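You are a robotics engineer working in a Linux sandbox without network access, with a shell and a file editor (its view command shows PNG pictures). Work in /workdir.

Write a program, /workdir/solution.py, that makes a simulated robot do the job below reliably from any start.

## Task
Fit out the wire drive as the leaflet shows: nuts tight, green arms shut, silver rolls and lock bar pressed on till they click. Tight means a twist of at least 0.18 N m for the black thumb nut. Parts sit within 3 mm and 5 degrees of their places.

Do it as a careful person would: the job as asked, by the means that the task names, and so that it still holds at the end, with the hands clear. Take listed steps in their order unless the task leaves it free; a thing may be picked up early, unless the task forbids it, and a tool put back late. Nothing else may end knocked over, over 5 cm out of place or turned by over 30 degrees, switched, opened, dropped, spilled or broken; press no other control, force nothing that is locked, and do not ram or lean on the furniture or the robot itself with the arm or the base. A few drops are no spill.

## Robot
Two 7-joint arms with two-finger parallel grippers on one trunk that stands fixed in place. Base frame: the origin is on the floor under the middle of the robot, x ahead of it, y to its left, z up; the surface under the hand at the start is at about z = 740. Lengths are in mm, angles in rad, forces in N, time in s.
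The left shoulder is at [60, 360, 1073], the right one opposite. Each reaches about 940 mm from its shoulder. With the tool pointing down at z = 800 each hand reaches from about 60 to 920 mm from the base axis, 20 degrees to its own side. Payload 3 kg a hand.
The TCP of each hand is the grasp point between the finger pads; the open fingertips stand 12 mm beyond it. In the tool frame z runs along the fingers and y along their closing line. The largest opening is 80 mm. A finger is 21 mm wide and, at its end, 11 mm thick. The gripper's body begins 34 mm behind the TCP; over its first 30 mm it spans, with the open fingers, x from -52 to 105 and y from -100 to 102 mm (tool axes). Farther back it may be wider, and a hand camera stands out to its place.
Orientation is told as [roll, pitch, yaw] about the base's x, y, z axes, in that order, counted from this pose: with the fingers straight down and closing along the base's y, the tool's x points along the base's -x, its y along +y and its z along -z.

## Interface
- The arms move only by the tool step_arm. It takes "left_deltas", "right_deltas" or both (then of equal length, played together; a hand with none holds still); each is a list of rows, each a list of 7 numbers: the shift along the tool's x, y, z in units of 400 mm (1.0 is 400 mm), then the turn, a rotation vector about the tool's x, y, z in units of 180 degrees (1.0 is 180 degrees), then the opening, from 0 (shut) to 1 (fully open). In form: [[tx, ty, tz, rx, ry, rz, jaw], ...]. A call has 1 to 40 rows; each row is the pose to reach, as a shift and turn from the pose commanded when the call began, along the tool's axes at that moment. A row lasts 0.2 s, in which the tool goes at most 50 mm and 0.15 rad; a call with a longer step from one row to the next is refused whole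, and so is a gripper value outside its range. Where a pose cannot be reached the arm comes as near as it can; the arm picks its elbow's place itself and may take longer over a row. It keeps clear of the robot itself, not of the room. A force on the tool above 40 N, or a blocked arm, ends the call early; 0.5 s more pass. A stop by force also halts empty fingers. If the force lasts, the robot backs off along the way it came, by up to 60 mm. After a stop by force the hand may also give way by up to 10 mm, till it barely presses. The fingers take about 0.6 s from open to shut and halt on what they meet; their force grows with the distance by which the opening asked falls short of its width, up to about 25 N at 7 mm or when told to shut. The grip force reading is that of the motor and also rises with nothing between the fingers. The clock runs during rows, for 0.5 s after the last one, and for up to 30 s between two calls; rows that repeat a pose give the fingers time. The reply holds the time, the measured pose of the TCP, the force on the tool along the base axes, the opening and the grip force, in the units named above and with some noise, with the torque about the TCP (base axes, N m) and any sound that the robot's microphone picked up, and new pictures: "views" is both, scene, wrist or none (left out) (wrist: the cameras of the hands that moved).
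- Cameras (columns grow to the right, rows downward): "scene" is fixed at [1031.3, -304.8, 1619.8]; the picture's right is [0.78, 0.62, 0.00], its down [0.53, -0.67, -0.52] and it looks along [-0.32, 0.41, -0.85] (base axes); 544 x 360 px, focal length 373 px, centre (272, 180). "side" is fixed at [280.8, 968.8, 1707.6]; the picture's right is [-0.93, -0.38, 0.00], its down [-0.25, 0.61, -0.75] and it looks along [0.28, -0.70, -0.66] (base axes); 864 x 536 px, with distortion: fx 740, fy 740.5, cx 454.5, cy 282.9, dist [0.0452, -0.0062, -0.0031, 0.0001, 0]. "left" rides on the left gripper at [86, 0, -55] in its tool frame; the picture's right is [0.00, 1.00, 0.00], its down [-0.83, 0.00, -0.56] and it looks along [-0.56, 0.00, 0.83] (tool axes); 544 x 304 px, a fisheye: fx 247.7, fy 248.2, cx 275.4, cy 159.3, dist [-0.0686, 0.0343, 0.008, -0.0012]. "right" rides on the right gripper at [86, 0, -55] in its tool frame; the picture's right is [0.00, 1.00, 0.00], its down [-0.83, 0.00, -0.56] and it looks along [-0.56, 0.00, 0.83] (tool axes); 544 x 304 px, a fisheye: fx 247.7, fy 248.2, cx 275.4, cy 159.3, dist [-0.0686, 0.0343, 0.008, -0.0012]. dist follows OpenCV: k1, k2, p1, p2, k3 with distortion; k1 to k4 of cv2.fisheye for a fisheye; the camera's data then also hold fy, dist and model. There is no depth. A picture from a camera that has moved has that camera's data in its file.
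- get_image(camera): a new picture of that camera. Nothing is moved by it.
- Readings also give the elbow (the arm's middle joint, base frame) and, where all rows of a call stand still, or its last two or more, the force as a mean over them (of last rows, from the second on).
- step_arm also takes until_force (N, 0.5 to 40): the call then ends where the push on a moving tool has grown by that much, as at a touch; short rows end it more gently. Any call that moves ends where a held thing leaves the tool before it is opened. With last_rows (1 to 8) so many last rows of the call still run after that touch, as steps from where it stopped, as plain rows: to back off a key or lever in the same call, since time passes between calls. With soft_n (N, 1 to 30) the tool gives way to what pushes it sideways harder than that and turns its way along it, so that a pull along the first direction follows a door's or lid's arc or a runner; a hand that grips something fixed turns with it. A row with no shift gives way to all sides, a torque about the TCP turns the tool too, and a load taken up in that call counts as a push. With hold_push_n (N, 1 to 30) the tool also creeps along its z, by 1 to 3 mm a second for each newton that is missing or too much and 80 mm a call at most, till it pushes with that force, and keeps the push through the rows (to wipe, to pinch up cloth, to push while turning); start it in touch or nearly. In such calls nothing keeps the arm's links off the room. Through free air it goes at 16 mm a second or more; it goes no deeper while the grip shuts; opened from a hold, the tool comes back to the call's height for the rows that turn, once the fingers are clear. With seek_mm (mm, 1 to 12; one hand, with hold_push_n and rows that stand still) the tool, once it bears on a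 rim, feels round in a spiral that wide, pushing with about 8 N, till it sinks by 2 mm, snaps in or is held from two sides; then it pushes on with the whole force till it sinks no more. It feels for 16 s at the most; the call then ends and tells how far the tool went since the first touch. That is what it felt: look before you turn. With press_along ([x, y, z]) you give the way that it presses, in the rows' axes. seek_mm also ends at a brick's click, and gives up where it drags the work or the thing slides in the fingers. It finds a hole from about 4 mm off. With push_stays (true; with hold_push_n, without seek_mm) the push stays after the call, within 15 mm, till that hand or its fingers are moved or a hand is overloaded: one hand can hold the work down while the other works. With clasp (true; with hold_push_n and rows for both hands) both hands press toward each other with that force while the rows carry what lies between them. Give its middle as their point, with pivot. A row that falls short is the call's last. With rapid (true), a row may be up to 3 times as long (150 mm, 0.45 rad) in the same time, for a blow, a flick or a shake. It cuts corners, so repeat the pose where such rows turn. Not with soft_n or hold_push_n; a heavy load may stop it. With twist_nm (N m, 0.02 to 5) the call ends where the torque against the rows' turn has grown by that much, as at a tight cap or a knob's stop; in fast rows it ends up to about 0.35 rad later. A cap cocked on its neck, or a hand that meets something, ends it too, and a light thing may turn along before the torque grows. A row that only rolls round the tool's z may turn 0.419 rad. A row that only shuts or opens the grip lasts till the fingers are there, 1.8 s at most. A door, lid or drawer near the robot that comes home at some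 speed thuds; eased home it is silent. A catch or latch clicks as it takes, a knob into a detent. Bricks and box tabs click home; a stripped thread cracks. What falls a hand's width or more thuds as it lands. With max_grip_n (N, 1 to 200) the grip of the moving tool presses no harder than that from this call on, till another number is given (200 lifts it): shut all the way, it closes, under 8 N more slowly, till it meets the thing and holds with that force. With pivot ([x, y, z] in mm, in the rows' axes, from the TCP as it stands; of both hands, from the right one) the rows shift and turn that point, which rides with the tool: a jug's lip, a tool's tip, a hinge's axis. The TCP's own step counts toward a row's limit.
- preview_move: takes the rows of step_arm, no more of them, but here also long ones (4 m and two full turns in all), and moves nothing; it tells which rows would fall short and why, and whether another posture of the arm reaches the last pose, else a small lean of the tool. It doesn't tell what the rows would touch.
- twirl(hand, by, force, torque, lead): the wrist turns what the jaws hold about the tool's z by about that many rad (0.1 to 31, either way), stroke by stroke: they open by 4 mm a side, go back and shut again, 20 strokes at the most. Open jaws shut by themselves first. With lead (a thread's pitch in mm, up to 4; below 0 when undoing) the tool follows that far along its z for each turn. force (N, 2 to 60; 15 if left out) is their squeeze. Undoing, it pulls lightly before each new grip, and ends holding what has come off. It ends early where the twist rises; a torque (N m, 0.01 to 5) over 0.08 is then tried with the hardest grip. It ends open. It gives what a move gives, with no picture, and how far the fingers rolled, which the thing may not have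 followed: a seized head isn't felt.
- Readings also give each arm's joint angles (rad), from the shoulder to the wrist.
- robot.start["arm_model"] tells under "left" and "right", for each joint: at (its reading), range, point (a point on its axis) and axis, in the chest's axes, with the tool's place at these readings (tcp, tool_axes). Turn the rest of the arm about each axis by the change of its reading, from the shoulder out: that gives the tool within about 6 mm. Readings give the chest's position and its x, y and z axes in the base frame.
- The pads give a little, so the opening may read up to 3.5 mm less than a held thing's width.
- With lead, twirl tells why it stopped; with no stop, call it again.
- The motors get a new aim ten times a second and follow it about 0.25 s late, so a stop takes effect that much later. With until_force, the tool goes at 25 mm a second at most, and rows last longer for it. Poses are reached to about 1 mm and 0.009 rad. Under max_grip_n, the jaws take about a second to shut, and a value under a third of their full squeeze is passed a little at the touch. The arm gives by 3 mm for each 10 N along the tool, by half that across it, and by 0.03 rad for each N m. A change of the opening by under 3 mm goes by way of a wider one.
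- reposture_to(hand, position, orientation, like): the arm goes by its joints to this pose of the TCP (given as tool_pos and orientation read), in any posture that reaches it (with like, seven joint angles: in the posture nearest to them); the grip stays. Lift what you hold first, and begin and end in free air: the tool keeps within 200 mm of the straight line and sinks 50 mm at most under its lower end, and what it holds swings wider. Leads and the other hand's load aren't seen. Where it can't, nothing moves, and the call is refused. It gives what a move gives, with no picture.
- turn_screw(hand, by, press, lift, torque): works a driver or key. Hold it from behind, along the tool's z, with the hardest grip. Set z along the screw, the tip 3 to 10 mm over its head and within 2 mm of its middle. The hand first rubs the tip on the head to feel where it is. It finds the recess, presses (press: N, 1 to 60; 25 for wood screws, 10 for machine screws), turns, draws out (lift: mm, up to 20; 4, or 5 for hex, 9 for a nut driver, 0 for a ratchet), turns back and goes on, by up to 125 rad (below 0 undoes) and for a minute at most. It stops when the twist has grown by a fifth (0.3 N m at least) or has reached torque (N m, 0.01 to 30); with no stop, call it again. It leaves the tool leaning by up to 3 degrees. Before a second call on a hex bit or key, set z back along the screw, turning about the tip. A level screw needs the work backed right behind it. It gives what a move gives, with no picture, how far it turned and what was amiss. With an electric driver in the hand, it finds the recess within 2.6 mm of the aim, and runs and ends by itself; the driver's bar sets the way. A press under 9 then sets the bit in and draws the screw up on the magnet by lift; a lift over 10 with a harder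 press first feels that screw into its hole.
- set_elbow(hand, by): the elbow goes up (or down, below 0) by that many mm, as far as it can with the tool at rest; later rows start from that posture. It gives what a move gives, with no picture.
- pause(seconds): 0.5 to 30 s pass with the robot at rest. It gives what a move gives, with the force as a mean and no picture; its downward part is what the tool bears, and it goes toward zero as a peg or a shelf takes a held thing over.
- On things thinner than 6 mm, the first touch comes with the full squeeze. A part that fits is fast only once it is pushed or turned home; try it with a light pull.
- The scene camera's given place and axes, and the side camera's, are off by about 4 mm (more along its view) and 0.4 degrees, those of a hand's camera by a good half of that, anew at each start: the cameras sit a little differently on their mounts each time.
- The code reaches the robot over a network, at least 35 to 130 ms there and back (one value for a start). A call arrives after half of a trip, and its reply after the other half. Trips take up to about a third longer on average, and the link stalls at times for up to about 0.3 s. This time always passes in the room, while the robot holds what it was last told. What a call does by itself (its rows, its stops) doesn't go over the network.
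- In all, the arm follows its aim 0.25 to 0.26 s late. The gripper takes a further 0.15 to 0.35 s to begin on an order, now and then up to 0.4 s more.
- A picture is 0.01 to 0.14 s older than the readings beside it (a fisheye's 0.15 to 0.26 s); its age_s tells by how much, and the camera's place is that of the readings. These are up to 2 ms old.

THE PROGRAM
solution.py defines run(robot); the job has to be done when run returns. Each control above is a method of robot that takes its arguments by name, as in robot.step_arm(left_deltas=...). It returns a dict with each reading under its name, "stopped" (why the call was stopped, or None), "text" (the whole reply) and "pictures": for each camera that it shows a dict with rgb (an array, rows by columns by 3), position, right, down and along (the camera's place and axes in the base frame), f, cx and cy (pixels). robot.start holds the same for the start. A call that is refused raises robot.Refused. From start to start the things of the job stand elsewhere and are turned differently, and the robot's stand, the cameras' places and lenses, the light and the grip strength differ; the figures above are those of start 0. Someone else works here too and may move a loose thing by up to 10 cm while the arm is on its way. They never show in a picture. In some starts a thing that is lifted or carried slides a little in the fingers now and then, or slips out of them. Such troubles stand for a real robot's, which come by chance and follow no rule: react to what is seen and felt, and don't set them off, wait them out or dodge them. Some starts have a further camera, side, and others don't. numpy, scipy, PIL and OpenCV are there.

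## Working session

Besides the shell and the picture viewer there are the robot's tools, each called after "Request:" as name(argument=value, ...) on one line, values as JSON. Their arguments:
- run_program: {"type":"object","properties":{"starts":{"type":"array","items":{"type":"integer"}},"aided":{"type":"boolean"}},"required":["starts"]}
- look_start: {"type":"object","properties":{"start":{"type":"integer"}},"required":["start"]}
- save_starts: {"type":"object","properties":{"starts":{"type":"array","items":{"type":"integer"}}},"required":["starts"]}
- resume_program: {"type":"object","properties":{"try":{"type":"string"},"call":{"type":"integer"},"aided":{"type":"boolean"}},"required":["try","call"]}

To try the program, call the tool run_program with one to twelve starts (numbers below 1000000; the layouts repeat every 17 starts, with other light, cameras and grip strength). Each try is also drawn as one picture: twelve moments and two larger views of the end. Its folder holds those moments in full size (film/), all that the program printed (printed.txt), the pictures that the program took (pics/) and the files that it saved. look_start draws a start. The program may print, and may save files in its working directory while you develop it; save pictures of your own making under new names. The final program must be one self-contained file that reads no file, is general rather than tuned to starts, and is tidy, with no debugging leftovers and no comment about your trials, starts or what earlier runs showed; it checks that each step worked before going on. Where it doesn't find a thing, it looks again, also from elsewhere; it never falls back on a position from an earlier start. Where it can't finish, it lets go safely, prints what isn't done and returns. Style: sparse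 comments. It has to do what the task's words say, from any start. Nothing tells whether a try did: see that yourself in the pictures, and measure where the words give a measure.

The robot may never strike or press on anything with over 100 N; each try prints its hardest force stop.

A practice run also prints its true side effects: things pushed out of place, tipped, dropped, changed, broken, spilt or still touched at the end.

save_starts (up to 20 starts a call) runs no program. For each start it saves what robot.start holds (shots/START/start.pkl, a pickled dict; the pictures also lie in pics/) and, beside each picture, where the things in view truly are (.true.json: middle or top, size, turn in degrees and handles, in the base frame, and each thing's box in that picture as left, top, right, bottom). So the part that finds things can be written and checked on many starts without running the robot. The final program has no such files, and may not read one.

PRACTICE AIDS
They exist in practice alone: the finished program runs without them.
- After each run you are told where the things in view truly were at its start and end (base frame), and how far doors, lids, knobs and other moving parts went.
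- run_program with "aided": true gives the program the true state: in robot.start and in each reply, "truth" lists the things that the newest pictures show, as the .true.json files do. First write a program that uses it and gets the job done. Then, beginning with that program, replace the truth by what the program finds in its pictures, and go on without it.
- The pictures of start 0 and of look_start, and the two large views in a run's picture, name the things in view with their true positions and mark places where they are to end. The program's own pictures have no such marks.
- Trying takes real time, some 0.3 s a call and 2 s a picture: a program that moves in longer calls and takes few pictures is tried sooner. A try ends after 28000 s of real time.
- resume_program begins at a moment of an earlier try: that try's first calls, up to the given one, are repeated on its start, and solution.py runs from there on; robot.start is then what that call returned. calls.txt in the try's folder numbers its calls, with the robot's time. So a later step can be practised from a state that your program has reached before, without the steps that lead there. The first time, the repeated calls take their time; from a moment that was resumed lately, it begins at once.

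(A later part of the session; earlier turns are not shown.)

```bash
cd /workdir && cat src/c_scene.py
```

```text
# ---------------------------------------------------------------- the bench and what is on it

CELL = 2.5
MAP_ORIGIN = np.array([250.0, -750.0])
MAP_SHAPE = (400, 640)
MAP_POINTS = np.indices(MAP_SHAPE).transpose(1, 2, 0) * CELL + MAP_ORIGIN


def map_level(z):
    return np.dstack([MAP_POINTS, np.full(MAP_SHAPE, float(z))])


def map_value(grid, points):
    cells = np.round((points[..., :2] - MAP_ORIGIN) / CELL).astype(int)
    return grid[np.clip(cells[..., 0], 0, MAP_SHAPE[0] - 1), np.clip(cells[..., 1], 0, MAP_SHAPE[1] - 1)]


def draw_outline(grid, points, origin, value=1, cell=CELL):
    cells = np.round((points[:, 1::-1] - origin[::-1]) / cell * 16).astype(np.int32)
    cv2.fillConvexPoly(grid, cv2.convexHull(cells), float(value), shift=4)


def resting_poses(kind):
    """The ways in which a part can lie, each with its lowest point at z = 0."""
    yaws = [0.0] if kind.round else np.arange(0, PI, PI / 12)
    return [frame(0, 0, kind.size[2] / 2, yaw) for yaw in yaws]


def match_outline(view, votes, known, kind, rests, pixels):
    """Slides a part, as seen from straight above, over a blob; returns the best match.

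    Walls take on the bench's colour, so the top face counts most.
    """
    top = apply(rests[0], kind.corners)[:, 2].max()
    spots = view.on_level(pixels, top)[:, :2]
    middle = spots.mean(0)
    slant = (view.eye[:2] - middle) / (view.eye[2] - top)
    half = int(max(kind.size) * 0.55 + max(kind.size) * min(length(slant), 2.5) + 8)
    low, high = spots.min(0) - half, spots.max(0) + half + 1
    points = np.dstack(np.meshgrid(*map(np.arange, low, high), top, indexing='ij'))
    votes, known = view.sample(votes * known, points), view.sample(known.astype(np.float32), points)
    best = Part(kind, rests[0], 0)
    for rest in rests:
        corners = apply(rest, kind.corners)
        depth = top - corners[:, 2:]
        flat = corners[:, :2] + (view.eye[:2] - middle - corners[:, :2]) * depth / (view.eye[2] - top + depth)
        face, whole = np.zeros((2, 2 * half + 1, 2 * half + 1), np.uint8)
        draw_outline(face, flat[depth[:, 0] < 5], np.full(2, -half), cell=1)
        draw_outline(whole, flat, np.full(2, -half), cell=1)
        inside, ring = face + 0.15 * (whole - face), grow(whole, 4) - grow(whole, 1)
        hits, seen, spill, seen_ring = (
            cv2.matchTemplate(image, np.float32(stencil / stencil.sum()), cv2.TM_CCORR)
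            for stencil in (inside, ring) for image in (votes, known))
        score = hits / np.maximum(seen, 0.5) - 1.5 * spill / (seen_ring + 0.1) - 0.2 * (1 - seen)
        cell = np.unravel_index(score.argmax(), score.shape)
        if score[cell] > best.score:
            best = Part(kind, frame(*(low + half + cell)) @ rest, float(score[cell]))
    return best


def refine_on_bench(view, part, others):
    pose, share = align_part([view], part.kind, part.pose, (3, 3, 0, 0, 0, 0.3), others, (4, 2.5, 2))
    return Part(part.kind, pose, (part.score + share) / 2)


def best_apart(parts):
    """Of parts that claim the same place, keeps the best match."""
    kept = []
    for part in sorted(parts, key=lambda part: -part.score - part.tumbled):
        if not any(part.overlaps(other) for other in kept):
            kept.append(part)
    return kept


class Scene:
    def __init__(self, bench):
        self.bench = bench
        self.drive = None
        self.arm_angles = {1: ARM_OPEN, -1: ARM_OPEN}
        self.leaflet = []
        self.loose = []
        self.fitted = {}
        self.free = np.zeros(MAP_SHAPE, bool)
        self.paper_edge = np.zeros((0, 2))

    def seat_pose(self, seat):
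        return self.drive @ frame(*seat.place, PI / 2)

    def drive_bodies(self, drive=None, angles=None):
        drive = self.drive if drive is None else drive
        angles = angles or self.arm_angles
        return [(DRIVE, drive)] + [(ARMS[side], drive @ arm_frame(side, angles[side])) for side in ARMS]

    def parts(self):
        return self.loose + list(self.fitted.values())

    def bodies(self, without=None):
        return self.drive_bodies() + self.leaflet + [part.body for part in self.parts() if part is not without]

    def intrusion(self, points):
        """How deep each point lies in the bench or anything known."""
        depths = [shape.depths(apply(inverse(pose), points))
                  for shapes, pose in self.bodies() for shape in shapes if shape.solid]
        return np.max([self.bench - points[:, 2], *depths], 0)

    def extent(self):
        """A map of the bench's whole top."""
        labels, _ = ndimage.label(ndimage.binary_opening(self.free, iterations=2))
        sizes = np.bincount(labels.ravel())
        grid = np.zeros(MAP_SHAPE, np.uint8)
        draw_outline(grid, MAP_POINTS[self.free & (labels > 0) & (sizes[labels] > 0.2 * sizes[1:].max())], MAP_ORIGIN)
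        return grid > 0

    def open_arms(self):
        return [side for side, angle in self.arm_angles.items() if abs(angle) > 0.025]

    def missing(self, kind):
        return (sum(seat.kind is kind and seat not in self.fitted for seat in SEATS)
                - sum(part.kind is kind for part in self.loose))

    def heights(self, without=None):
        """Height maps with the obstacles widened by 2.5, 5 and 10 mm."""
        grid = np.full(MAP_SHAPE, self.bench, np.float32)
        solids = [apply(pose, shape.corners) for shapes, pose in self.bodies(without) for shape in shapes]
        for corners in sorted(solids, key=lambda corners: corners[:, 2].max()):
            draw_outline(grid, corners, MAP_ORIGIN, corners[:, 2].max())
        return [grow(grid, cells) for cells in (1, 2, 4)]

    def spot_drive(self, view):
        """Finds the two open green arms in a view from above."""
        z = self.bench + PLATE_HEIGHT
        green = view.sample(view.colours()['green'], map_level(z + 5)).astype(np.float32)
        best = 0.5
        for yaw in np.arange(-PI, PI, PI / 45):
            stencil = np.zeros((101, 101), np.float32)
            for shapes, pose in self.drive_bodies(frame(yaw=yaw))[1:]:
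                for shape in shapes:
                    draw_outline(stencil, apply(pose, shape.corners), np.full(2, -50 * CELL), 1)
            _, score, _, (col, row) = cv2.minMaxLoc(
                cv2.matchTemplate(green + np.float32(0.01), stencil, cv2.TM_CCORR_NORMED))
            if score > best:
                best, self.drive = score, frame(*MAP_POINTS[row + 50, col + 50], z, yaw)
        return self.drive is not None

    def fit_drive(self, views, reaches, place=False, mount=False):
        """Fits the arms' angles and, if asked, the drive's place and the camera's mount."""
        camera = views[0].camera
        drive, angles, old_mount = self.drive, self.arm_angles, camera.mount
        slack = np.r_[0.2, 0.2, np.array([20, 20, 10, 0.1])[:4 * place],
                      np.array([3, 3, 3, 0.006, 0.006, 0.006])[:6 * mount]]

        def model(x):
            self.arm_angles = {1: angles[1] + x[0], -1: angles[-1] + x[1]}
            if place:
                self.drive = drive @ frame(*x[2:6])
                self.bench = self.drive[2, 3] - PLATE_HEIGHT
            if mount:
                camera.mount = old_mount @ nudge(x[-6:-3], x[-3:])
            return self.drive_bodies()

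        return align(views, model, slack, reaches, [part.body for part in self.fitted.values()])[1]

    def measure_arms(self, view):
        green = view.colours()['green']
        spine = np.vstack([np.linspace((0, 0), end, 12) for end in (ROLL_PIN, HANDLE)])

        def cover(side, angle):
            points = np.c_[spine * [1, side], np.full(len(spine), 5.9)]
            return view.sample(green, apply(self.drive @ arm_frame(side, angle), points)).sum()

        angles = np.arange(-0.1, 1.1, 0.02)
        for side in ARMS:
            counts = np.array([cover(side, angle) for angle in angles])
            self.arm_angles[side] = np.median(angles[counts >= counts.max() - 2])
        self.fit_drive([view], (8, 5, 3, 2))

    def note_leaflet(self, view, masks, off_drive):
        """Fits the leaflet's foot to the line along which paper meets the bench."""
        labels, count = ndimage.label(masks['pale'] & off_drive)
        depth = np.maximum(-(view.camera.rays @ view.pose[2, :3]), 0.2)
        areas = ndimage.sum(((view.eye[2] - self.bench) / view.camera.focal[0]) ** 2 / depth ** 3,
                            labels, np.arange(count + 1))
        paper = (areas > 6000)[labels] & (labels > 0)
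        rows, cols = np.nonzero(paper & (grow(masks['bench'], 1) > 0))
        points = view.on_level(np.c_[cols, rows], self.bench)[:, :2]
        near = length(points - self.drive[:2, 3]) < 500
        self.paper_edge = np.unique(np.vstack([self.paper_edge, np.round(points[near] / 3) * 3]), axis=0)
        best, foot = 25, None
        for yaw in np.arange(-0.8, 0.8, 0.01):
            back = self.paper_edge @ [np.cos(yaw), np.sin(yaw)]
            counts = np.convolve(np.bincount(np.clip(back / 2, 0, None).astype(int), minlength=3), [1, 1, 1], 'same')
            if counts.max() > best:
                best, foot = counts.max(), frame(yaw=yaw) @ frame(2 * counts.argmax() + 1, 0, self.bench)
        if foot is None:
            return
        local = apply(inverse(foot), np.c_[self.paper_edge, np.full(len(self.paper_edge), self.bench)])
        middle = np.median(local[np.abs(local[:, 0]) < 4, 1])
        spans = np.arange(0, 420, CELL)
        ends = []
        for side in (-1, 1):
            probe = apply(foot, np.c_[spans * 0 + 14, middle + side * spans, spans * 0])
            bare = np.r_[map_value(self.free, probe), True].argmax()
            ends.append(middle + side * bare * CELL)
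        if ends[1] - ends[0] < 100:
            return
        steps = [block(96 + 0.05 * z, np.mean(ends), 193 - 0.7 * z, ends[1] - ends[0], z, z + 12)
                 for z in range(0, 265, 12)]
        self.leaflet = [(steps, foot)]

    def note_free(self, view, bench):
        plain = cv2.erode(np.uint8(bench), np.ones((3, 3)))
        in_range = length(map_level(self.bench) - view.eye) < 3 * (view.eye[2] - self.bench)
        self.free |= (view.sample(plain, map_level(self.bench)) > 0) & in_range

    def note(self, view):
        """Updates the free bench, the leaflet and the loose parts from one view."""
        masks = view.colours()
        drive = self.drive_bodies() + [part.body for part in self.fitted.values()]
        off_drive = grow(view.cover(drive), 3) == 0
        self.note_free(view, masks['bench'] & off_drive)
        if view.eye[2] > self.bench + 180:
            self.note_leaflet(view, masks, off_drive)
        known = view.clear & off_drive & (grow(view.cover(self.leaflet), 2) == 0)
        found = self.find_parts(view, masks, known)
        kept = []
        for old in self.loose:
            top = apply(old.pose, old.kind.filling)
            top = top[top[:, 2] > top[:, 2].max() - 1]
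            if not (self.shows(view, old, known) and view.sample(masks['bench'], top).mean() > 0.6):
                kept.append(old)
        self.loose = best_apart(found + kept)
        return found

    def in_range(self, view, point, stretch=1.0):
        return length(point - view.eye) < stretch * min(430, 2.2 * (view.eye[2] - self.bench))

    def find_parts(self, view, masks, known):
        matches = []
        for kind in KINDS:
            mask = cv2.morphologyEx(np.uint8(masks[kind.colour] & known), cv2.MORPH_OPEN, np.ones((3, 3)))
            votes = ndimage.binary_fill_holes(mask)
            labels, count = ndimage.label(votes)
            for blob in (labels == k + 1 for k in range(count)):
                matches += self.match_blob(view, np.float32(votes), known, kind, blob, masks['bench'])
        refined = [refine_on_bench(view, part, self.drive_bodies()) for part in matches
                   if not any(other.score > part.score + 0.1 and other.overlaps(part) for other in matches)]
        return [part for part in best_apart(refined) if part.score > 0.68 and self.shows(view, part, known)]

    def match_blob(self, view, votes, known, kind, blob, bench):
        """Matches for a blob of one colour, which may be made of up to three parts."""
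        for _ in range(3):
            pixels = np.argwhere(blob)[:, ::-1]
            if len(pixels) < 25:
                return
            spot = view.on_level(pixels.mean(0), self.bench)
            area = len(pixels) * (length(spot - view.eye) / view.camera.focal[0]) ** 2
            if not (0.3 * kind.size[0] * kind.size[1] < area < 5000 and self.in_range(view, spot, 1.15)
                    and bench[(grow(blob, 4) > 0) & ~blob].mean() > 0.2):
                return
            rests = [frame(z=self.bench) @ rest for rest in resting_poses(kind)]
            part = match_outline(view, votes, known, kind, rests, pixels)
            if part.score < 0.55:
                return
            yield part
            blob = blob & (grow(view.cover([part.body]), 2) == 0)

    def shows(self, view, part, known):
        """Whether enough of the part is in the picture to tell what and where it is."""
        points = apply(part.pose, part.kind.corners * 1.15)
        return (view.sample(view.camera.in_lens, points).all() and self.in_range(view, part.centre)
                and view.sample(known, apply(part.pose, part.kind.filling)).mean() > 0.85)
```

```bash
cd /workdir && cat src/e_job.py
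```

```text
# ---------------------------------------------------------------- planning grasps

LANDING_PITCHES = np.arange(-0.9, 1.2, 0.025)
LANDING_UPS = np.array([tool_frame(stance_at(0, 0, 0, 0, pitch))[2, :3] for pitch in LANDING_PITCHES])
LANDING_FLOORS = (LANDING_UPS @ np.vstack([finger_points(0), BODY_POINTS]).T).min(1)


@dataclass(eq=False)
class Grasp:
    hand: Hand
    stance: np.ndarray
    final: bool
    cost: float
    opening: float = 0.0

    def resembles(self, other):
        own, theirs = tool_frame(self.stance), tool_frame(other.stance)
        return length(own[:2, 3] - theirs[:2, 3]) < 8 and np.abs((own * theirs)[:3, 1:3].sum(0)).min() > 0.955


def squared(part, closing, width=None):
    """The part's pose once pads closing along this line have turned it square, and that turn."""
    local = closing @ part.pose[:3, :3]
    faces = np.eye(3) * np.copysign(1, local)
    if part.kind.round:
        faces[:2] = (local * [1, 1, 0] + 1e-9) / length(local[:2] + 1e-9)
    misfit = 0 if width is None else np.abs(np.subtract(part.kind.size, width)) / 4
    turn = turn_between(part.pose[:3, :3] @ faces[np.argmax(faces @ local - misfit)], closing)
    return turned(part.pose, 0, turn), length(turn)


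def landing(kind, held):
    """How a held part is best set down: what it then lacks of upright, the pitch and the TCP's height."""
    heights = -(LANDING_UPS @ apply(held, kind.corners).T).min(1)
    turns, tilts = kind.attitude(LANDING_UPS @ held[:3, :3])
    lacks = turns + 3.5 * tilts + 5 * np.maximum(1.3 - LANDING_FLOORS - heights, 0)
    best = np.argmin(lacks)
    return lacks[best], LANDING_PITCHES[best], heights[best]


def upright_options(part, leaning):
    """Yields stances with their awkwardness; a part can be fitted from a grasp of 0."""
    kind = part.kind
    if kind.round:
        turns = [(yaw, 0) for yaw in np.arange(-PI, PI, PI / 18)]
    else:
        skews = np.arange(-7, 8) * 0.12 if kind is BAR else np.arange(-5, 7) * PI / 12
        turns = [(heading(-part.pose[:3, 0]) + skew + PI * reverse,
                  min(1.5 * abs(skew), 0.1 + 1.5 * (PI / 2 - abs(skew))) + 0.01 * reverse)
                 for skew in skews for reverse in (0, 1)]
    shifts = (0, -24, 24) if kind is BAR else (0,)
    # A silver roll is held off centre, which keeps the fingers clear of the guides' holders.
    ahead = 3 if kind is SILVER else 0
    leans = [(0, 0, 0)]
    if leaning:
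        leans = itertools.product((-0.56, -0.46, -0.35, -0.2, -0.1, 0, 0.1, 0.2, 0.35, 0.5, 0.65, 0.8, 0.95, 1.1),
                                  np.arange(-3, 4) * 0.15, (0, 4))
    for (pitch, roll, lift), (yaw, skewed), shift in itertools.product(leans, turns, shifts):
        if abs(roll) < kind.size[2] / 70:
            centre = apply(part.pose, (shift, 0, 0)) + [0, 0, kind.grip_height + lift]
            awkward = abs(pitch) + 1.5 * abs(roll) + lift / 20 + abs(shift) / 80 + skewed
            for hand_yaw in yaw + 2 * PI * np.arange(-1, 2):
                yield stance_at(*centre + frame(yaw=hand_yaw)[:3, 0] * ahead, hand_yaw, pitch, roll), awkward


def free_options(part, bench, firm):
    """Yields stances for a part in any pose; leaning the other way to set it down rights it."""
    kind, rolls = part.kind, (0,) if firm else (-0.4, -0.2, 0, 0.2, 0.4)
    first = heading(max(part.pose[:3, :3].T[2 * kind.round:], key=lambda axis: length(axis[:2])))
    for yaw, roll in itertools.product(first + np.arange(0, 2 * PI, PI / 12), rolls):
        forward, closing, _ = frame(yaw=yaw)[:3, :3].T
        pose, skew = squared(part, closing)
        if skew > 0.6:
            continue
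        core = apply(pose, kind.core(closing @ pose[:3, :3], firm))
        end, width = np.ptp(core @ forward) / 2, np.ptp(apply(pose, kind.corners) @ closing)
        shifts = [0] + [side * shift for side in (1, -1) for shift in (max(end - 9, 5), end + 3)[:2 - kind.round]]
        for pitch, shift, lift in itertools.product(LANDING_PITCHES[::4], shifts, (-8, -2, 3, 6.5)):
            stance = stance_at(*(core.mean(0) + shift * forward)[:2], core[:, 2].max() + lift, yaw, pitch)
            lowest = (bench + 2.5 + 12 * np.cos(pitch) + 10.5 * abs(np.sin(pitch))
                      + (width / 2 + 16) * abs(np.sin(roll)))
            if stance[2] < lowest - 5:
                continue
            stance[2] = max(stance[2], lowest)
            held = inverse(tool_frame(stance)) @ pose
            x, _, z = apply(inverse(tool_frame(stance)), core).T
            padded = np.c_[x, z][(np.abs(x) < 9.5) & (z > -8) & (z < 11 - width / 2 * abs(np.sin(roll)))]
            hold = 3.5 * length(padded.std(0)) if len(padded) else 0
            if hold > 6 and apply(held, kind.corners)[:, 2].min() > -19:
                awkward = 1 + 2 * landing(kind, held)[0] + 1.5 * skew + 0.1 * abs(pitch) + abs(roll) + 5 / hold
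                for whole_turns in (-2, -1, 0):
                    yield stance + stance_at(0, 0, 0, 2 * PI * whole_turns, 0, roll), awkward


def fit_fingers(grasp, part, bench):
    """Sets the grasp's opening and keeps its tips off the bench; tells whether the pads get a hold."""
    body = apply(part.pose, part.kind.filling)
    sweep = apply(inverse(tool_frame(grasp.stance)), np.vstack([body - [0, 0, t] for t in (0, 6, 12, 18)]))
    between = sweep[(np.abs(sweep[:, 0]) < 14) & (sweep[:, 2] < 14)]
    grasp.opening = min(80.0, 2 * np.abs(between[:, 1]).max(initial=0) + 14)
    lowest = apply(tool_frame(grasp.stance), finger_points(grasp.opening))[:, 2].min()
    grasp.stance[2] += max(0, bench + 2.5 - lowest)
    tips = apply(tool_frame(grasp.stance), lattice((0,), np.array([-0.5, 0.5]) * part.kind.size[1], (12,)))
    return grasp.opening < 80 and (tips[:, 2].max() < body[:, 2].max() - 4.5 or not part.upright)


def shuts_freely(grasp, part, heights):
    """Whether the part is all that the fingers meet as they shut."""
    closing = tool_frame(grasp.stance)[:3, 1]
    width = np.ptp(apply(squared(part, closing)[0], part.kind.corners) @ closing)
    return all(grasp.hand.clearance(heights, grasp.stance, opening, wide=False) > 1
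               for opening in np.arange(width + 2, grasp.opening - 6, 12))


# ---------------------------------------------------------------- the job

class Job:
    def __init__(self, robot):
        self.robot = robot
        self.left, self.right = Hand(robot, 'left'), Hand(robot, 'right')
        self.scene = Scene(bench=740.0)
        self.failed_grasps = []

    # ---- looking

    def over_drive(self, x, y, z, yaw=0.0, pitch=0.0):
        drive = self.scene.drive
        return stance_at(*apply(drive, (x, y, z)), heading(drive[:3, 0]) + yaw, pitch)

    def parking(self, hand):
        return stance_at(430, hand.side * 520, self.scene.bench + 260)

    def park(self, hand):
        if length(hand.stance[:3] - self.parking(hand)[:3]) > 30:
            hand.travel(self.parking(hand), self.scene.heights())

    def go(self, hand, stance, **options):
        """Travels to the stance, with the other hand out of the way."""
        self.park(self.right if hand is self.left else self.left)
        return hand.travel(stance, self.scene.heights(), **options)

    def look_from(self, hand, stance):
        lacking = 10 - hand.clearance(self.scene.heights(), stance)
        self.go(hand, raised(stance, max(lacking, 0)), views='wrist')
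        return hand.view()

    def find_drive(self):
        scene, left = self.scene, self.left
        self.right.move(self.parking(self.right))
        for x, y in ((640, 80), (560, 330), (560, -120), (480, 80), (700, 330)):
            left.move(stance_at(x, y, scene.bench + 270), views='wrist')
            view = left.view()
            if scene.spot_drive(view) and scene.fit_drive([view], (6, 4, 2), place=True) > 0.5:
                break
            scene.drive = left.camera.bench_tint = None
        else:
            raise GiveUp('the drive was not found')
        scene.note(view)
        stances = [(-10, 0, 115, 1.2, 0), (-50, 0, 130, 0, -0.35), (-80, 0, 110, 0, 0.35),
                   (-20, 30, 105, -PI / 2, 0), (-40, 10, 120, -2.7, -0.2)]
        views = [view] + [self.look_from(left, self.over_drive(*stance)) for stance in stances]
        if scene.fit_drive(views, (8, 5, 3, 2, 2), place=True, mount=True) < 0.6:
            raise GiveUp('the drive could not be measured')
        scene.loose, scene.paper_edge = [], scene.paper_edge[:0]
        for view in views:
            scene.note(view)

    def lookouts(self):
        places = [(-130, 250), (10, 250), (-130, -200), (0, -200), (0, -370), (-130, -370),
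                  (-230, 30), (-130, 420), (10, 420)]
        stances = [self.over_drive(x, y, 160) for x, y in places]
        stances += [self.over_drive(x, side * 260, 150, -side * PI / 2) for side in (1, -1) for x in (-120, 20)]
        stances += [self.over_drive(20, 60, 130, yaw) for yaw in (-1.2, 1.2)]
        stances += [self.over_drive(-130, y, 140, -2.8) for y in (0, 250)]
        return [(self.left if stance[1] > 0 else self.right, stance) for stance in stances]

    def lookouts_over(self, spot, height=150):
        hand = self.left if spot[1] > -40 else self.right
        return [(hand, hand.drawn_in(stance_at(*spot[:2], self.scene.bench + height, hand.side * yaw), 770))
                for yaw in (0, -1.1, -2.2, -3.3, 1.2)]

    def search(self, lookouts, found):
        """Looks from one place after another until found() holds."""
        for hand, stance in lookouts:
            if not found() and hand.reaches(stance):
                self.scene.note(self.look_from(hand, stance))

    def survey(self):
        scene, lookouts = self.scene, self.lookouts
        self.find_drive()
        self.search(lookouts()[:2], lambda: False)
        view = self.look_from(self.right, self.over_drive(-70, -40, 130, 0.6))
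        scene.fit_drive([view], (10, 6, 3, 2), mount=True)
        self.search(lookouts()[2:4], lambda: False)
        self.search(lookouts()[4:], lambda: all(scene.missing(kind) <= 0 for kind in KINDS))

    def examine(self, kind, spot, expected=None):
        """Looks at a spot from all round; returns the part that lies there, in whatever pose."""
        scene = self.scene
        height = map_value(scene.heights(without=expected)[2], spot) - scene.bench + 55 + 0.6 * max(kind.size)
        views = []
        for hand, stance in self.lookouts_over(spot, height):
            if hand.reaches(stance):
                hand.jaw = 80
                views.append(self.look_from(hand, stance))
        scene.loose = [part for part in scene.loose if part is not expected]
        part = fit_stray(scene, views, kind, spot) if len(views) > 1 else None
        if part and part.score > 0.36:
            part.orient_like(expected.pose if expected else scene.drive @ frame(yaw=PI / 2))
            scene.loose = best_apart([part] + scene.loose)
            return part
        return None

    def hunt(self, kind, lookouts):
        """Examines whatever has the kind's colour and isn't accounted for; keeps the best match."""
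        scene, tried, found = self.scene, [], []

        def convinced():
            return any(part.score > 0.55 for part in found)

        for hand, stance in lookouts:
            if hand.reaches(stance) and not convinced():
                for spot in Evidence(scene, self.look_from(hand, stance), kind).spots(scene):
                    if all(length(spot - old) > 30 for old in tried) and not convinced():
                        tried.append(spot)
                        found += filter(None, [self.examine(kind, spot)])
        found.sort(key=lambda part: -part.score)
        scene.loose = [part for part in scene.loose if part not in found[1:]]
        return bool(found)

    def find_fallen(self, fall):
        for hand in (self.left, self.right):
            hand.rise(max(self.scene.bench + 160 - hand.stance[2], 0), step=10)
            hand.jaw = 80
        near = [lookout for spot in fall.way for lookout in self.lookouts_over(spot, 160)[:2]]
        self.hunt(fall.kind, near + self.lookouts())

    # ---- fetching

    def plan_grasp(self, part, heights, freedom):
        """The best grasp; freedom 0 allows only one to fit the part from, 1 to 3 ever more awkward ones."""
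        options = []
        for stance, awkward in (upright_options(part, leaning=freedom == 1) if freedom < 2
                                else free_options(part, self.scene.bench, firm=freedom == 2)):
            for hand in (self.left, self.right):
                final = hand is self.left and awkward == 0
                if -3.8 < hand.side * stance[3] < 2.7 and (final or freedom):
                    cost = awkward + (0 if final else 1) + 0.03 * abs(stance[3] + hand.side * 0.8)
                    options.append(Grasp(hand, stance.copy(), final, cost))
        best = None
        for grasp in sorted(options, key=lambda grasp: grasp.cost):
            if best and grasp.cost >= best.cost:
                break
            if not (grasp.hand.reaches(grasp.stance) and not any(map(grasp.resembles, self.failed_grasps))
                    and fit_fingers(grasp, part, self.scene.bench) and shuts_freely(grasp, part, heights)):
                continue
            for spare, wide, extra in ((0, True, 0), (0, False, 0.2), (6, False, 0.5)):
                if grasp.hand.clearance(heights, grasp.stance, grasp.opening - spare, wide) > 1:
                    grasp.opening -= spare
                    grasp.cost += extra
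                    best = grasp if not best or grasp.cost < best.cost else best
                    break
        return best

    def grasp_for(self, part):
        heights = self.scene.heights(without=part)
        grasps = (self.plan_grasp(part, heights, freedom) for freedom in range(0 if part.upright else 2, 4))
        return next(filter(None, grasps), None)

    def confirm(self, part, grasp):
        """Looks at the part from close by; returns it anew if it lies where it was last seen."""
        scene = self.scene
        if part.tumbled:
            return self.examine(part.kind, part.centre, expected=part)
        grasp.hand.jaw = grasp.opening
        hover = raised(grasp.stance, 20)
        hover[:3] -= 45 * tool_frame(hover)[:3, 2]
        around = self.lookouts_over(part.centre)
        for hand, stance in [(grasp.hand, hover)] + around:
            for new in scene.note(self.look_from(hand, stance)):
                if new.overlaps(part) or part.overlaps(new):
                    new.orient_like(part.pose)
                    scene.loose = [old for old in scene.loose if not old.overlaps(new)] + [new]
                    return new if new.kind is part.kind and length(new.centre - part.centre) < 3.5 else None
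            if part not in scene.loose:
                break
        scene.loose = [old for old in scene.loose if old is not part]
        self.search(around, lambda: scene.missing(part.kind) <= 0)
        return None

    def fetch(self, kind):
        """Ends with a part of this kind held squarely in the upright left hand."""
        def plans():
            return [(part, planned(part)) for part in self.scene.loose if part.kind is kind and planned(part)]

        for _ in range(20):
            planned = cache(self.grasp_for)
            self.search(self.lookouts(), plans)
            if not plans():
                if self.hunt(kind, self.lookouts()):
                    continue
                raise GiveUp(f'no {kind.name} was found within reach')
            part = self.confirm(*min(plans(), key=lambda plan: (not plan[0].tumbled, plan[1].cost - plan[0].score)))
            grasp = part and self.grasp_for(part)
            if grasp and self.pick(part, grasp):
                if grasp.final:
                    return
                self.set_down(grasp.hand)
        raise GiveUp(f'the {kind.name} could not be picked up')

    def pick(self, part, grasp):
        hand, kind = grasp.hand, part.kind
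        hand.jaw = grasp.opening
        top = apply(part.pose, kind.corners)[:, 2].max()
        self.scene.loose.remove(part)
        held = (self.go(hand, raised(grasp.stance, max(20, top + 20 - grasp.stance[2])))
                and hand.move(grasp.stance, step=4, until_force=6))
        if held:
            hand.set_jaw(0, views='wrist')
            held = any(-4 < hand.opening - width < 2 for width in (kind.size[1:2] if grasp.final else kind.size))
        if held:
            pose = inverse(hand.tool) @ squared(part, hand.tool[:3, 1], hand.opening + 1)[0]
            pose[1, 3] = 0
            hand.load, hand.lifted_at = Part(kind, pose, tumbled=part.tumbled), part.centre
            if part.tumbled:
                hand.rise(15, until_force=12)
                held = not hand.stopped
        if not held:
            hand.load = None
            self.failed_grasps.append(grasp)
            if part.score > 0.48:
                self.scene.loose.append(Part(kind, part.pose, part.score, tumbled=True))
            hand.set_jaw(grasp.opening)
            hand.rise(45, until_force=12)
        return held

    def landings(self, hand, heights, tipped):
        """Yields stances that set the load down on bare bench, the most promising first."""
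        scene, load = self.scene, hand.load
        bare = ndimage.binary_closing(scene.free, iterations=3) & (heights[0] < scene.bench + 1)
        room = ndimage.distance_transform_edt(bare) * CELL
        spots = MAP_POINTS[::6, ::6][room[::6, ::6] > 30]
        beyond = np.maximum(length(spots - self.left.shoulder[:2]) - (650 if tipped else 765), 0)
        costs = (length(spots - hand.stance[:2]) / (1 + 4 * tipped) + 4 * beyond
                 - np.minimum(map_value(room, spots), 70 + 50 * tipped))
        _, pitch, height = landing(load.kind, load.pose)
        for spot in spots[np.argsort(costs)][:400]:
            for turn in sorted(np.arange(-8, 9) * 0.4, key=abs):
                stance = stance_at(*spot, scene.bench + height, hand.stance[3] + turn, pitch)
                if (-3.8 < hand.side * stance[3] < 2.7 and hand.reaches(stance)
                        and map_value(room, apply(tool_frame(stance) @ load.pose, load.kind.corners)).min() > 18
                        and hand.clearance(heights, stance, hand.opening + 10) > 0):
                    yield stance

    def free_spot(self, hand):
        """A landing from which the part is best picked up again, or else one nearer the left hand."""
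        kind, heights = hand.load.kind, self.scene.heights()
        tipped = landing(kind, hand.load.pose)[0] >= 1
        options = []
        for stance in itertools.islice(self.landings(hand, heights, tipped), 10 if tipped else 600):
            placed = Part(kind, laid_down(kind, tool_frame(stance) @ hand.load.pose, self.scene.bench))
            grasp = self.plan_grasp(placed, heights, 2 * tipped)
            if grasp and grasp.final:
                return stance
            options.append((grasp.cost if grasp else length(stance[:3] - self.left.shoulder), stance))
        if not options:
            raise GiveUp(f'there is no room to set the {kind.name} down')
        return min(options, key=lambda option: option[0])[1]

    def set_down(self, hand):
        load = hand.load
        for _ in range(3):
            stance = self.free_spot(hand)
            self.go(hand, raised(stance, 14))
            if 'blocked' not in hand.stopped:
                hand.move(raised(stance, -5), step=2, until_force=3)
            if 'blocked' not in hand.stopped:
                break
            self.scene.free &= length(MAP_POINTS - stance[:2]) > 60
        pose = laid_down(load.kind, hand.tool @ load.pose, self.scene.bench)
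        self.release(hand, 10)
        self.scene.loose.append(Part(load.kind, pose, 0.7, load.tumbled))

    def release(self, hand, gap):
        hand.load = None
        hand.set_jaw(hand.opening + gap)
        hand.rise(40, views='wrist')

    # ---- fitting

    def seating_stance(self, seat):
        """The stance that brings the load to its place; a nut's, to the start of its thread."""
        stance = self.over_drive(*seat.place, seat.hand_yaw)
        stance[:3] -= tool_frame(stance)[:3, :3] @ self.left.load.centre
        return raised(stance, 6 * (seat.kind is NUT))

    def check_load(self):
        """Allows for a slide of the load in the fingers; tells whether it is still held squarely."""
        load = self.left.load
        slide = find_slide(self.left.view(), load, self.scene.bodies())
        if slide is not None and abs(slide) > 1.5:
            load.pose = frame(z=slide) @ load.pose
        return slide is not None

    def insert(self, seat):
        """Brings the load home; tells whether it got there."""
        hand = self.left

        def short():
            return hand.tool[2, 3] > home[2] + 4.5

        hover = raised(self.seating_stance(seat), seat.lead_in + 14)
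        self.go(hand, hover, views='wrist')
        silent = 0
        for _ in range(2):
            if not self.check_load():
                break
            home, hand.sounds = self.seating_stance(seat), ''
            hand.move(raised(home, -2), step=2.5, until_force=4)
            if short():
                hand.press(5, rows=8)
            if short():
                hand.press(max(8, seat.push), seek_mm=4)
            hand.press(seat.push)
            if 'snap' in hand.sounds if seat.clicks else not short():
                return True
            silent += hand.tool[2, 3] < home[2] + 2
            hand.rise(hover[2] - hand.stance[2], until_force=10)
            hand.move(hover, step=4, until_force=10, views='wrist')
        if silent == 2 and seat.kind is BAR:
            # A bar that goes all the way on without a click is upside down.
            hand.load.pose = hand.load.pose @ frame(roll=PI)
        hand.load.tumbled = True
        return False

    def tighten(self, seat):
        """Spins the nut down, then turns it with the hardest grip; tells whether it holds the twist."""
        hand, hand.load = self.left, None
        start = raised(self.over_drive(*seat.place, 1.0), NUT.grip_height + 1)
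        twists = []
        for _ in range(10):
            hand.read(self.robot.twirl(hand=hand.name, by=31, force=15, torque=0.15, lead=1.0))
            hand.aim, hand.jaw = hand.tool, min(80.0, hand.opening)
            if not hand.stopped:
                hand.move(stance_at(*hand.stance[:4]))
            elif hand.move(start, until_force=10):
                twists.append(self.turn_hard())
                if max(twists) >= (2 * TIGHT if len(twists) < 3 else TIGHT):
                    return True
        return False

    def turn_hard(self, limit=0.45):
        """Turns on until the pads slip; returns the greatest twist felt."""
        hand, twist = self.left, 0.0
        hand.set_jaw(0)
        hand.stay(3)
        for _ in range(5):
            hand.play([hand.stance + stance_at(0, 0, 0, -0.05 * k) for k in range(1, 11)], twist_nm=limit)
            if 'torque grew' in hand.stopped:
                return limit
            twist = max(twist, hand.torque[2])
        return twist

    def sits(self, seat):
        """Checks by sight that a part just let go is at its place; if not, notes where it is."""
        scene, home = self.scene, self.scene.seat_pose(seat)
        pose, share = align_part([self.left.view()], seat.kind, home, (1, 1, 3, 0, 0, 0), scene.bodies(), (4, 2.5, 2))
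        if share < 0.6 or length(pose[:3, 3] - home[:3, 3]) > 2.5:
            part = self.examine(seat.kind, home[:3, 3])
            if not (part and part.upright and length(part.centre - home[:3, 3]) < 3):
                return False
            scene.loose.remove(part)
        scene.fitted[seat] = Part(seat.kind, home)
        if all(other in scene.fitted for other in SEATS if other.kind is seat.kind):
            scene.loose = [part for part in scene.loose if part.kind is not seat.kind]
        return True

    def fit(self, seat):
        for _ in range(12):
            try:
                if seat.clicks:
                    self.shut_arms()
                self.fetch(seat.kind)
                if not self.insert(seat):
                    self.set_down(self.left)
                    continue
                fast = seat.kind is not NUT or self.tighten(seat)
                self.release(self.left, 8)
                if self.sits(seat):
                    if fast:
                        return
                    del self.scene.fitted[seat]
                    break
            except Dropped as fall:
                self.find_fallen(fall)
        raise GiveUp(f'the {seat.label} would not go on')

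    def pusher(self, side, angle, gap=0.0):
        """The stance at which the shut fingertips stand behind an arm's roll pin, or else its handle."""
        bare = SILVER_SEATS[side < 0] not in self.scene.fitted
        post, radius, height = (ROLL_PIN * [1, side], 4, 23) if bare else (HANDLE * [1, side], 8, 30)
        back = heading(side * np.array([-post[1], post[0]]))
        pose = self.scene.drive @ arm_frame(side, angle) @ frame(*post, height, back) @ frame(radius + 10.5 + gap)
        stances = [stance_at(*pose[:3, 3], heading(pose[:3, 0]), pitch) for pitch in np.arange(0, -0.3, -0.02)]
        return next((stance for stance in stances if self.left.reaches(stance, 4)), stances[-1])

    def push_arm(self, side):
        hand, angle = self.left, self.scene.arm_angles[side]
        start = self.pusher(side, angle, gap=5)
        hand.jaw = 0
        self.go(hand, raised(start, 24))
        if hand.move(start, step=4, until_force=6):
            angles = np.r_[np.arange(angle + 0.04, 0.08, -0.05), np.arange(0.08, -0.09, -0.015)]
            hand.play([self.pusher(side, at) for at in angles], until_force=6)
            hand.move(self.pusher(side, 0, gap=4), step=3)
        hand.rise(40)

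    def shut_arms(self):
        """Looks at the arms and pushes them until both are shut."""
        for _ in range(8):
            self.left.jaw = 80
            self.scene.measure_arms(self.look_from(self.left, self.over_drive(-10, 0, 110, -PI / 2)))
            if not self.scene.open_arms():
                return
            self.push_arm(self.scene.open_arms()[0])
        raise GiveUp('an arm would not shut')

    def do(self):
        self.survey()
        for seat in SEATS:
            self.fit(seat)

    def stand_down(self):
        """Puts down whatever is held and takes the hands clear."""
        for hand in (self.left, self.right):
            if hand.load:
                with suppress(Dropped):
                    self.set_down(hand)
        for hand in (self.left, self.right):
            hand.jaw = 80
            if self.scene.drive is not None:
                self.park(hand)


def run(robot):
    job = Job(robot)
    try:
        job.do()
    except (GiveUp, robot.Refused) as reason:
        undone = [seat.label for seat in SEATS if seat not in job.scene.fitted]
        undone += ['arms shut'] * bool(job.scene.open_arms())
        print(f'Not done: {", ".join(undone)}; {reason}')
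    with suppress(GiveUp, robot.Refused):
        job.stand_down()
```

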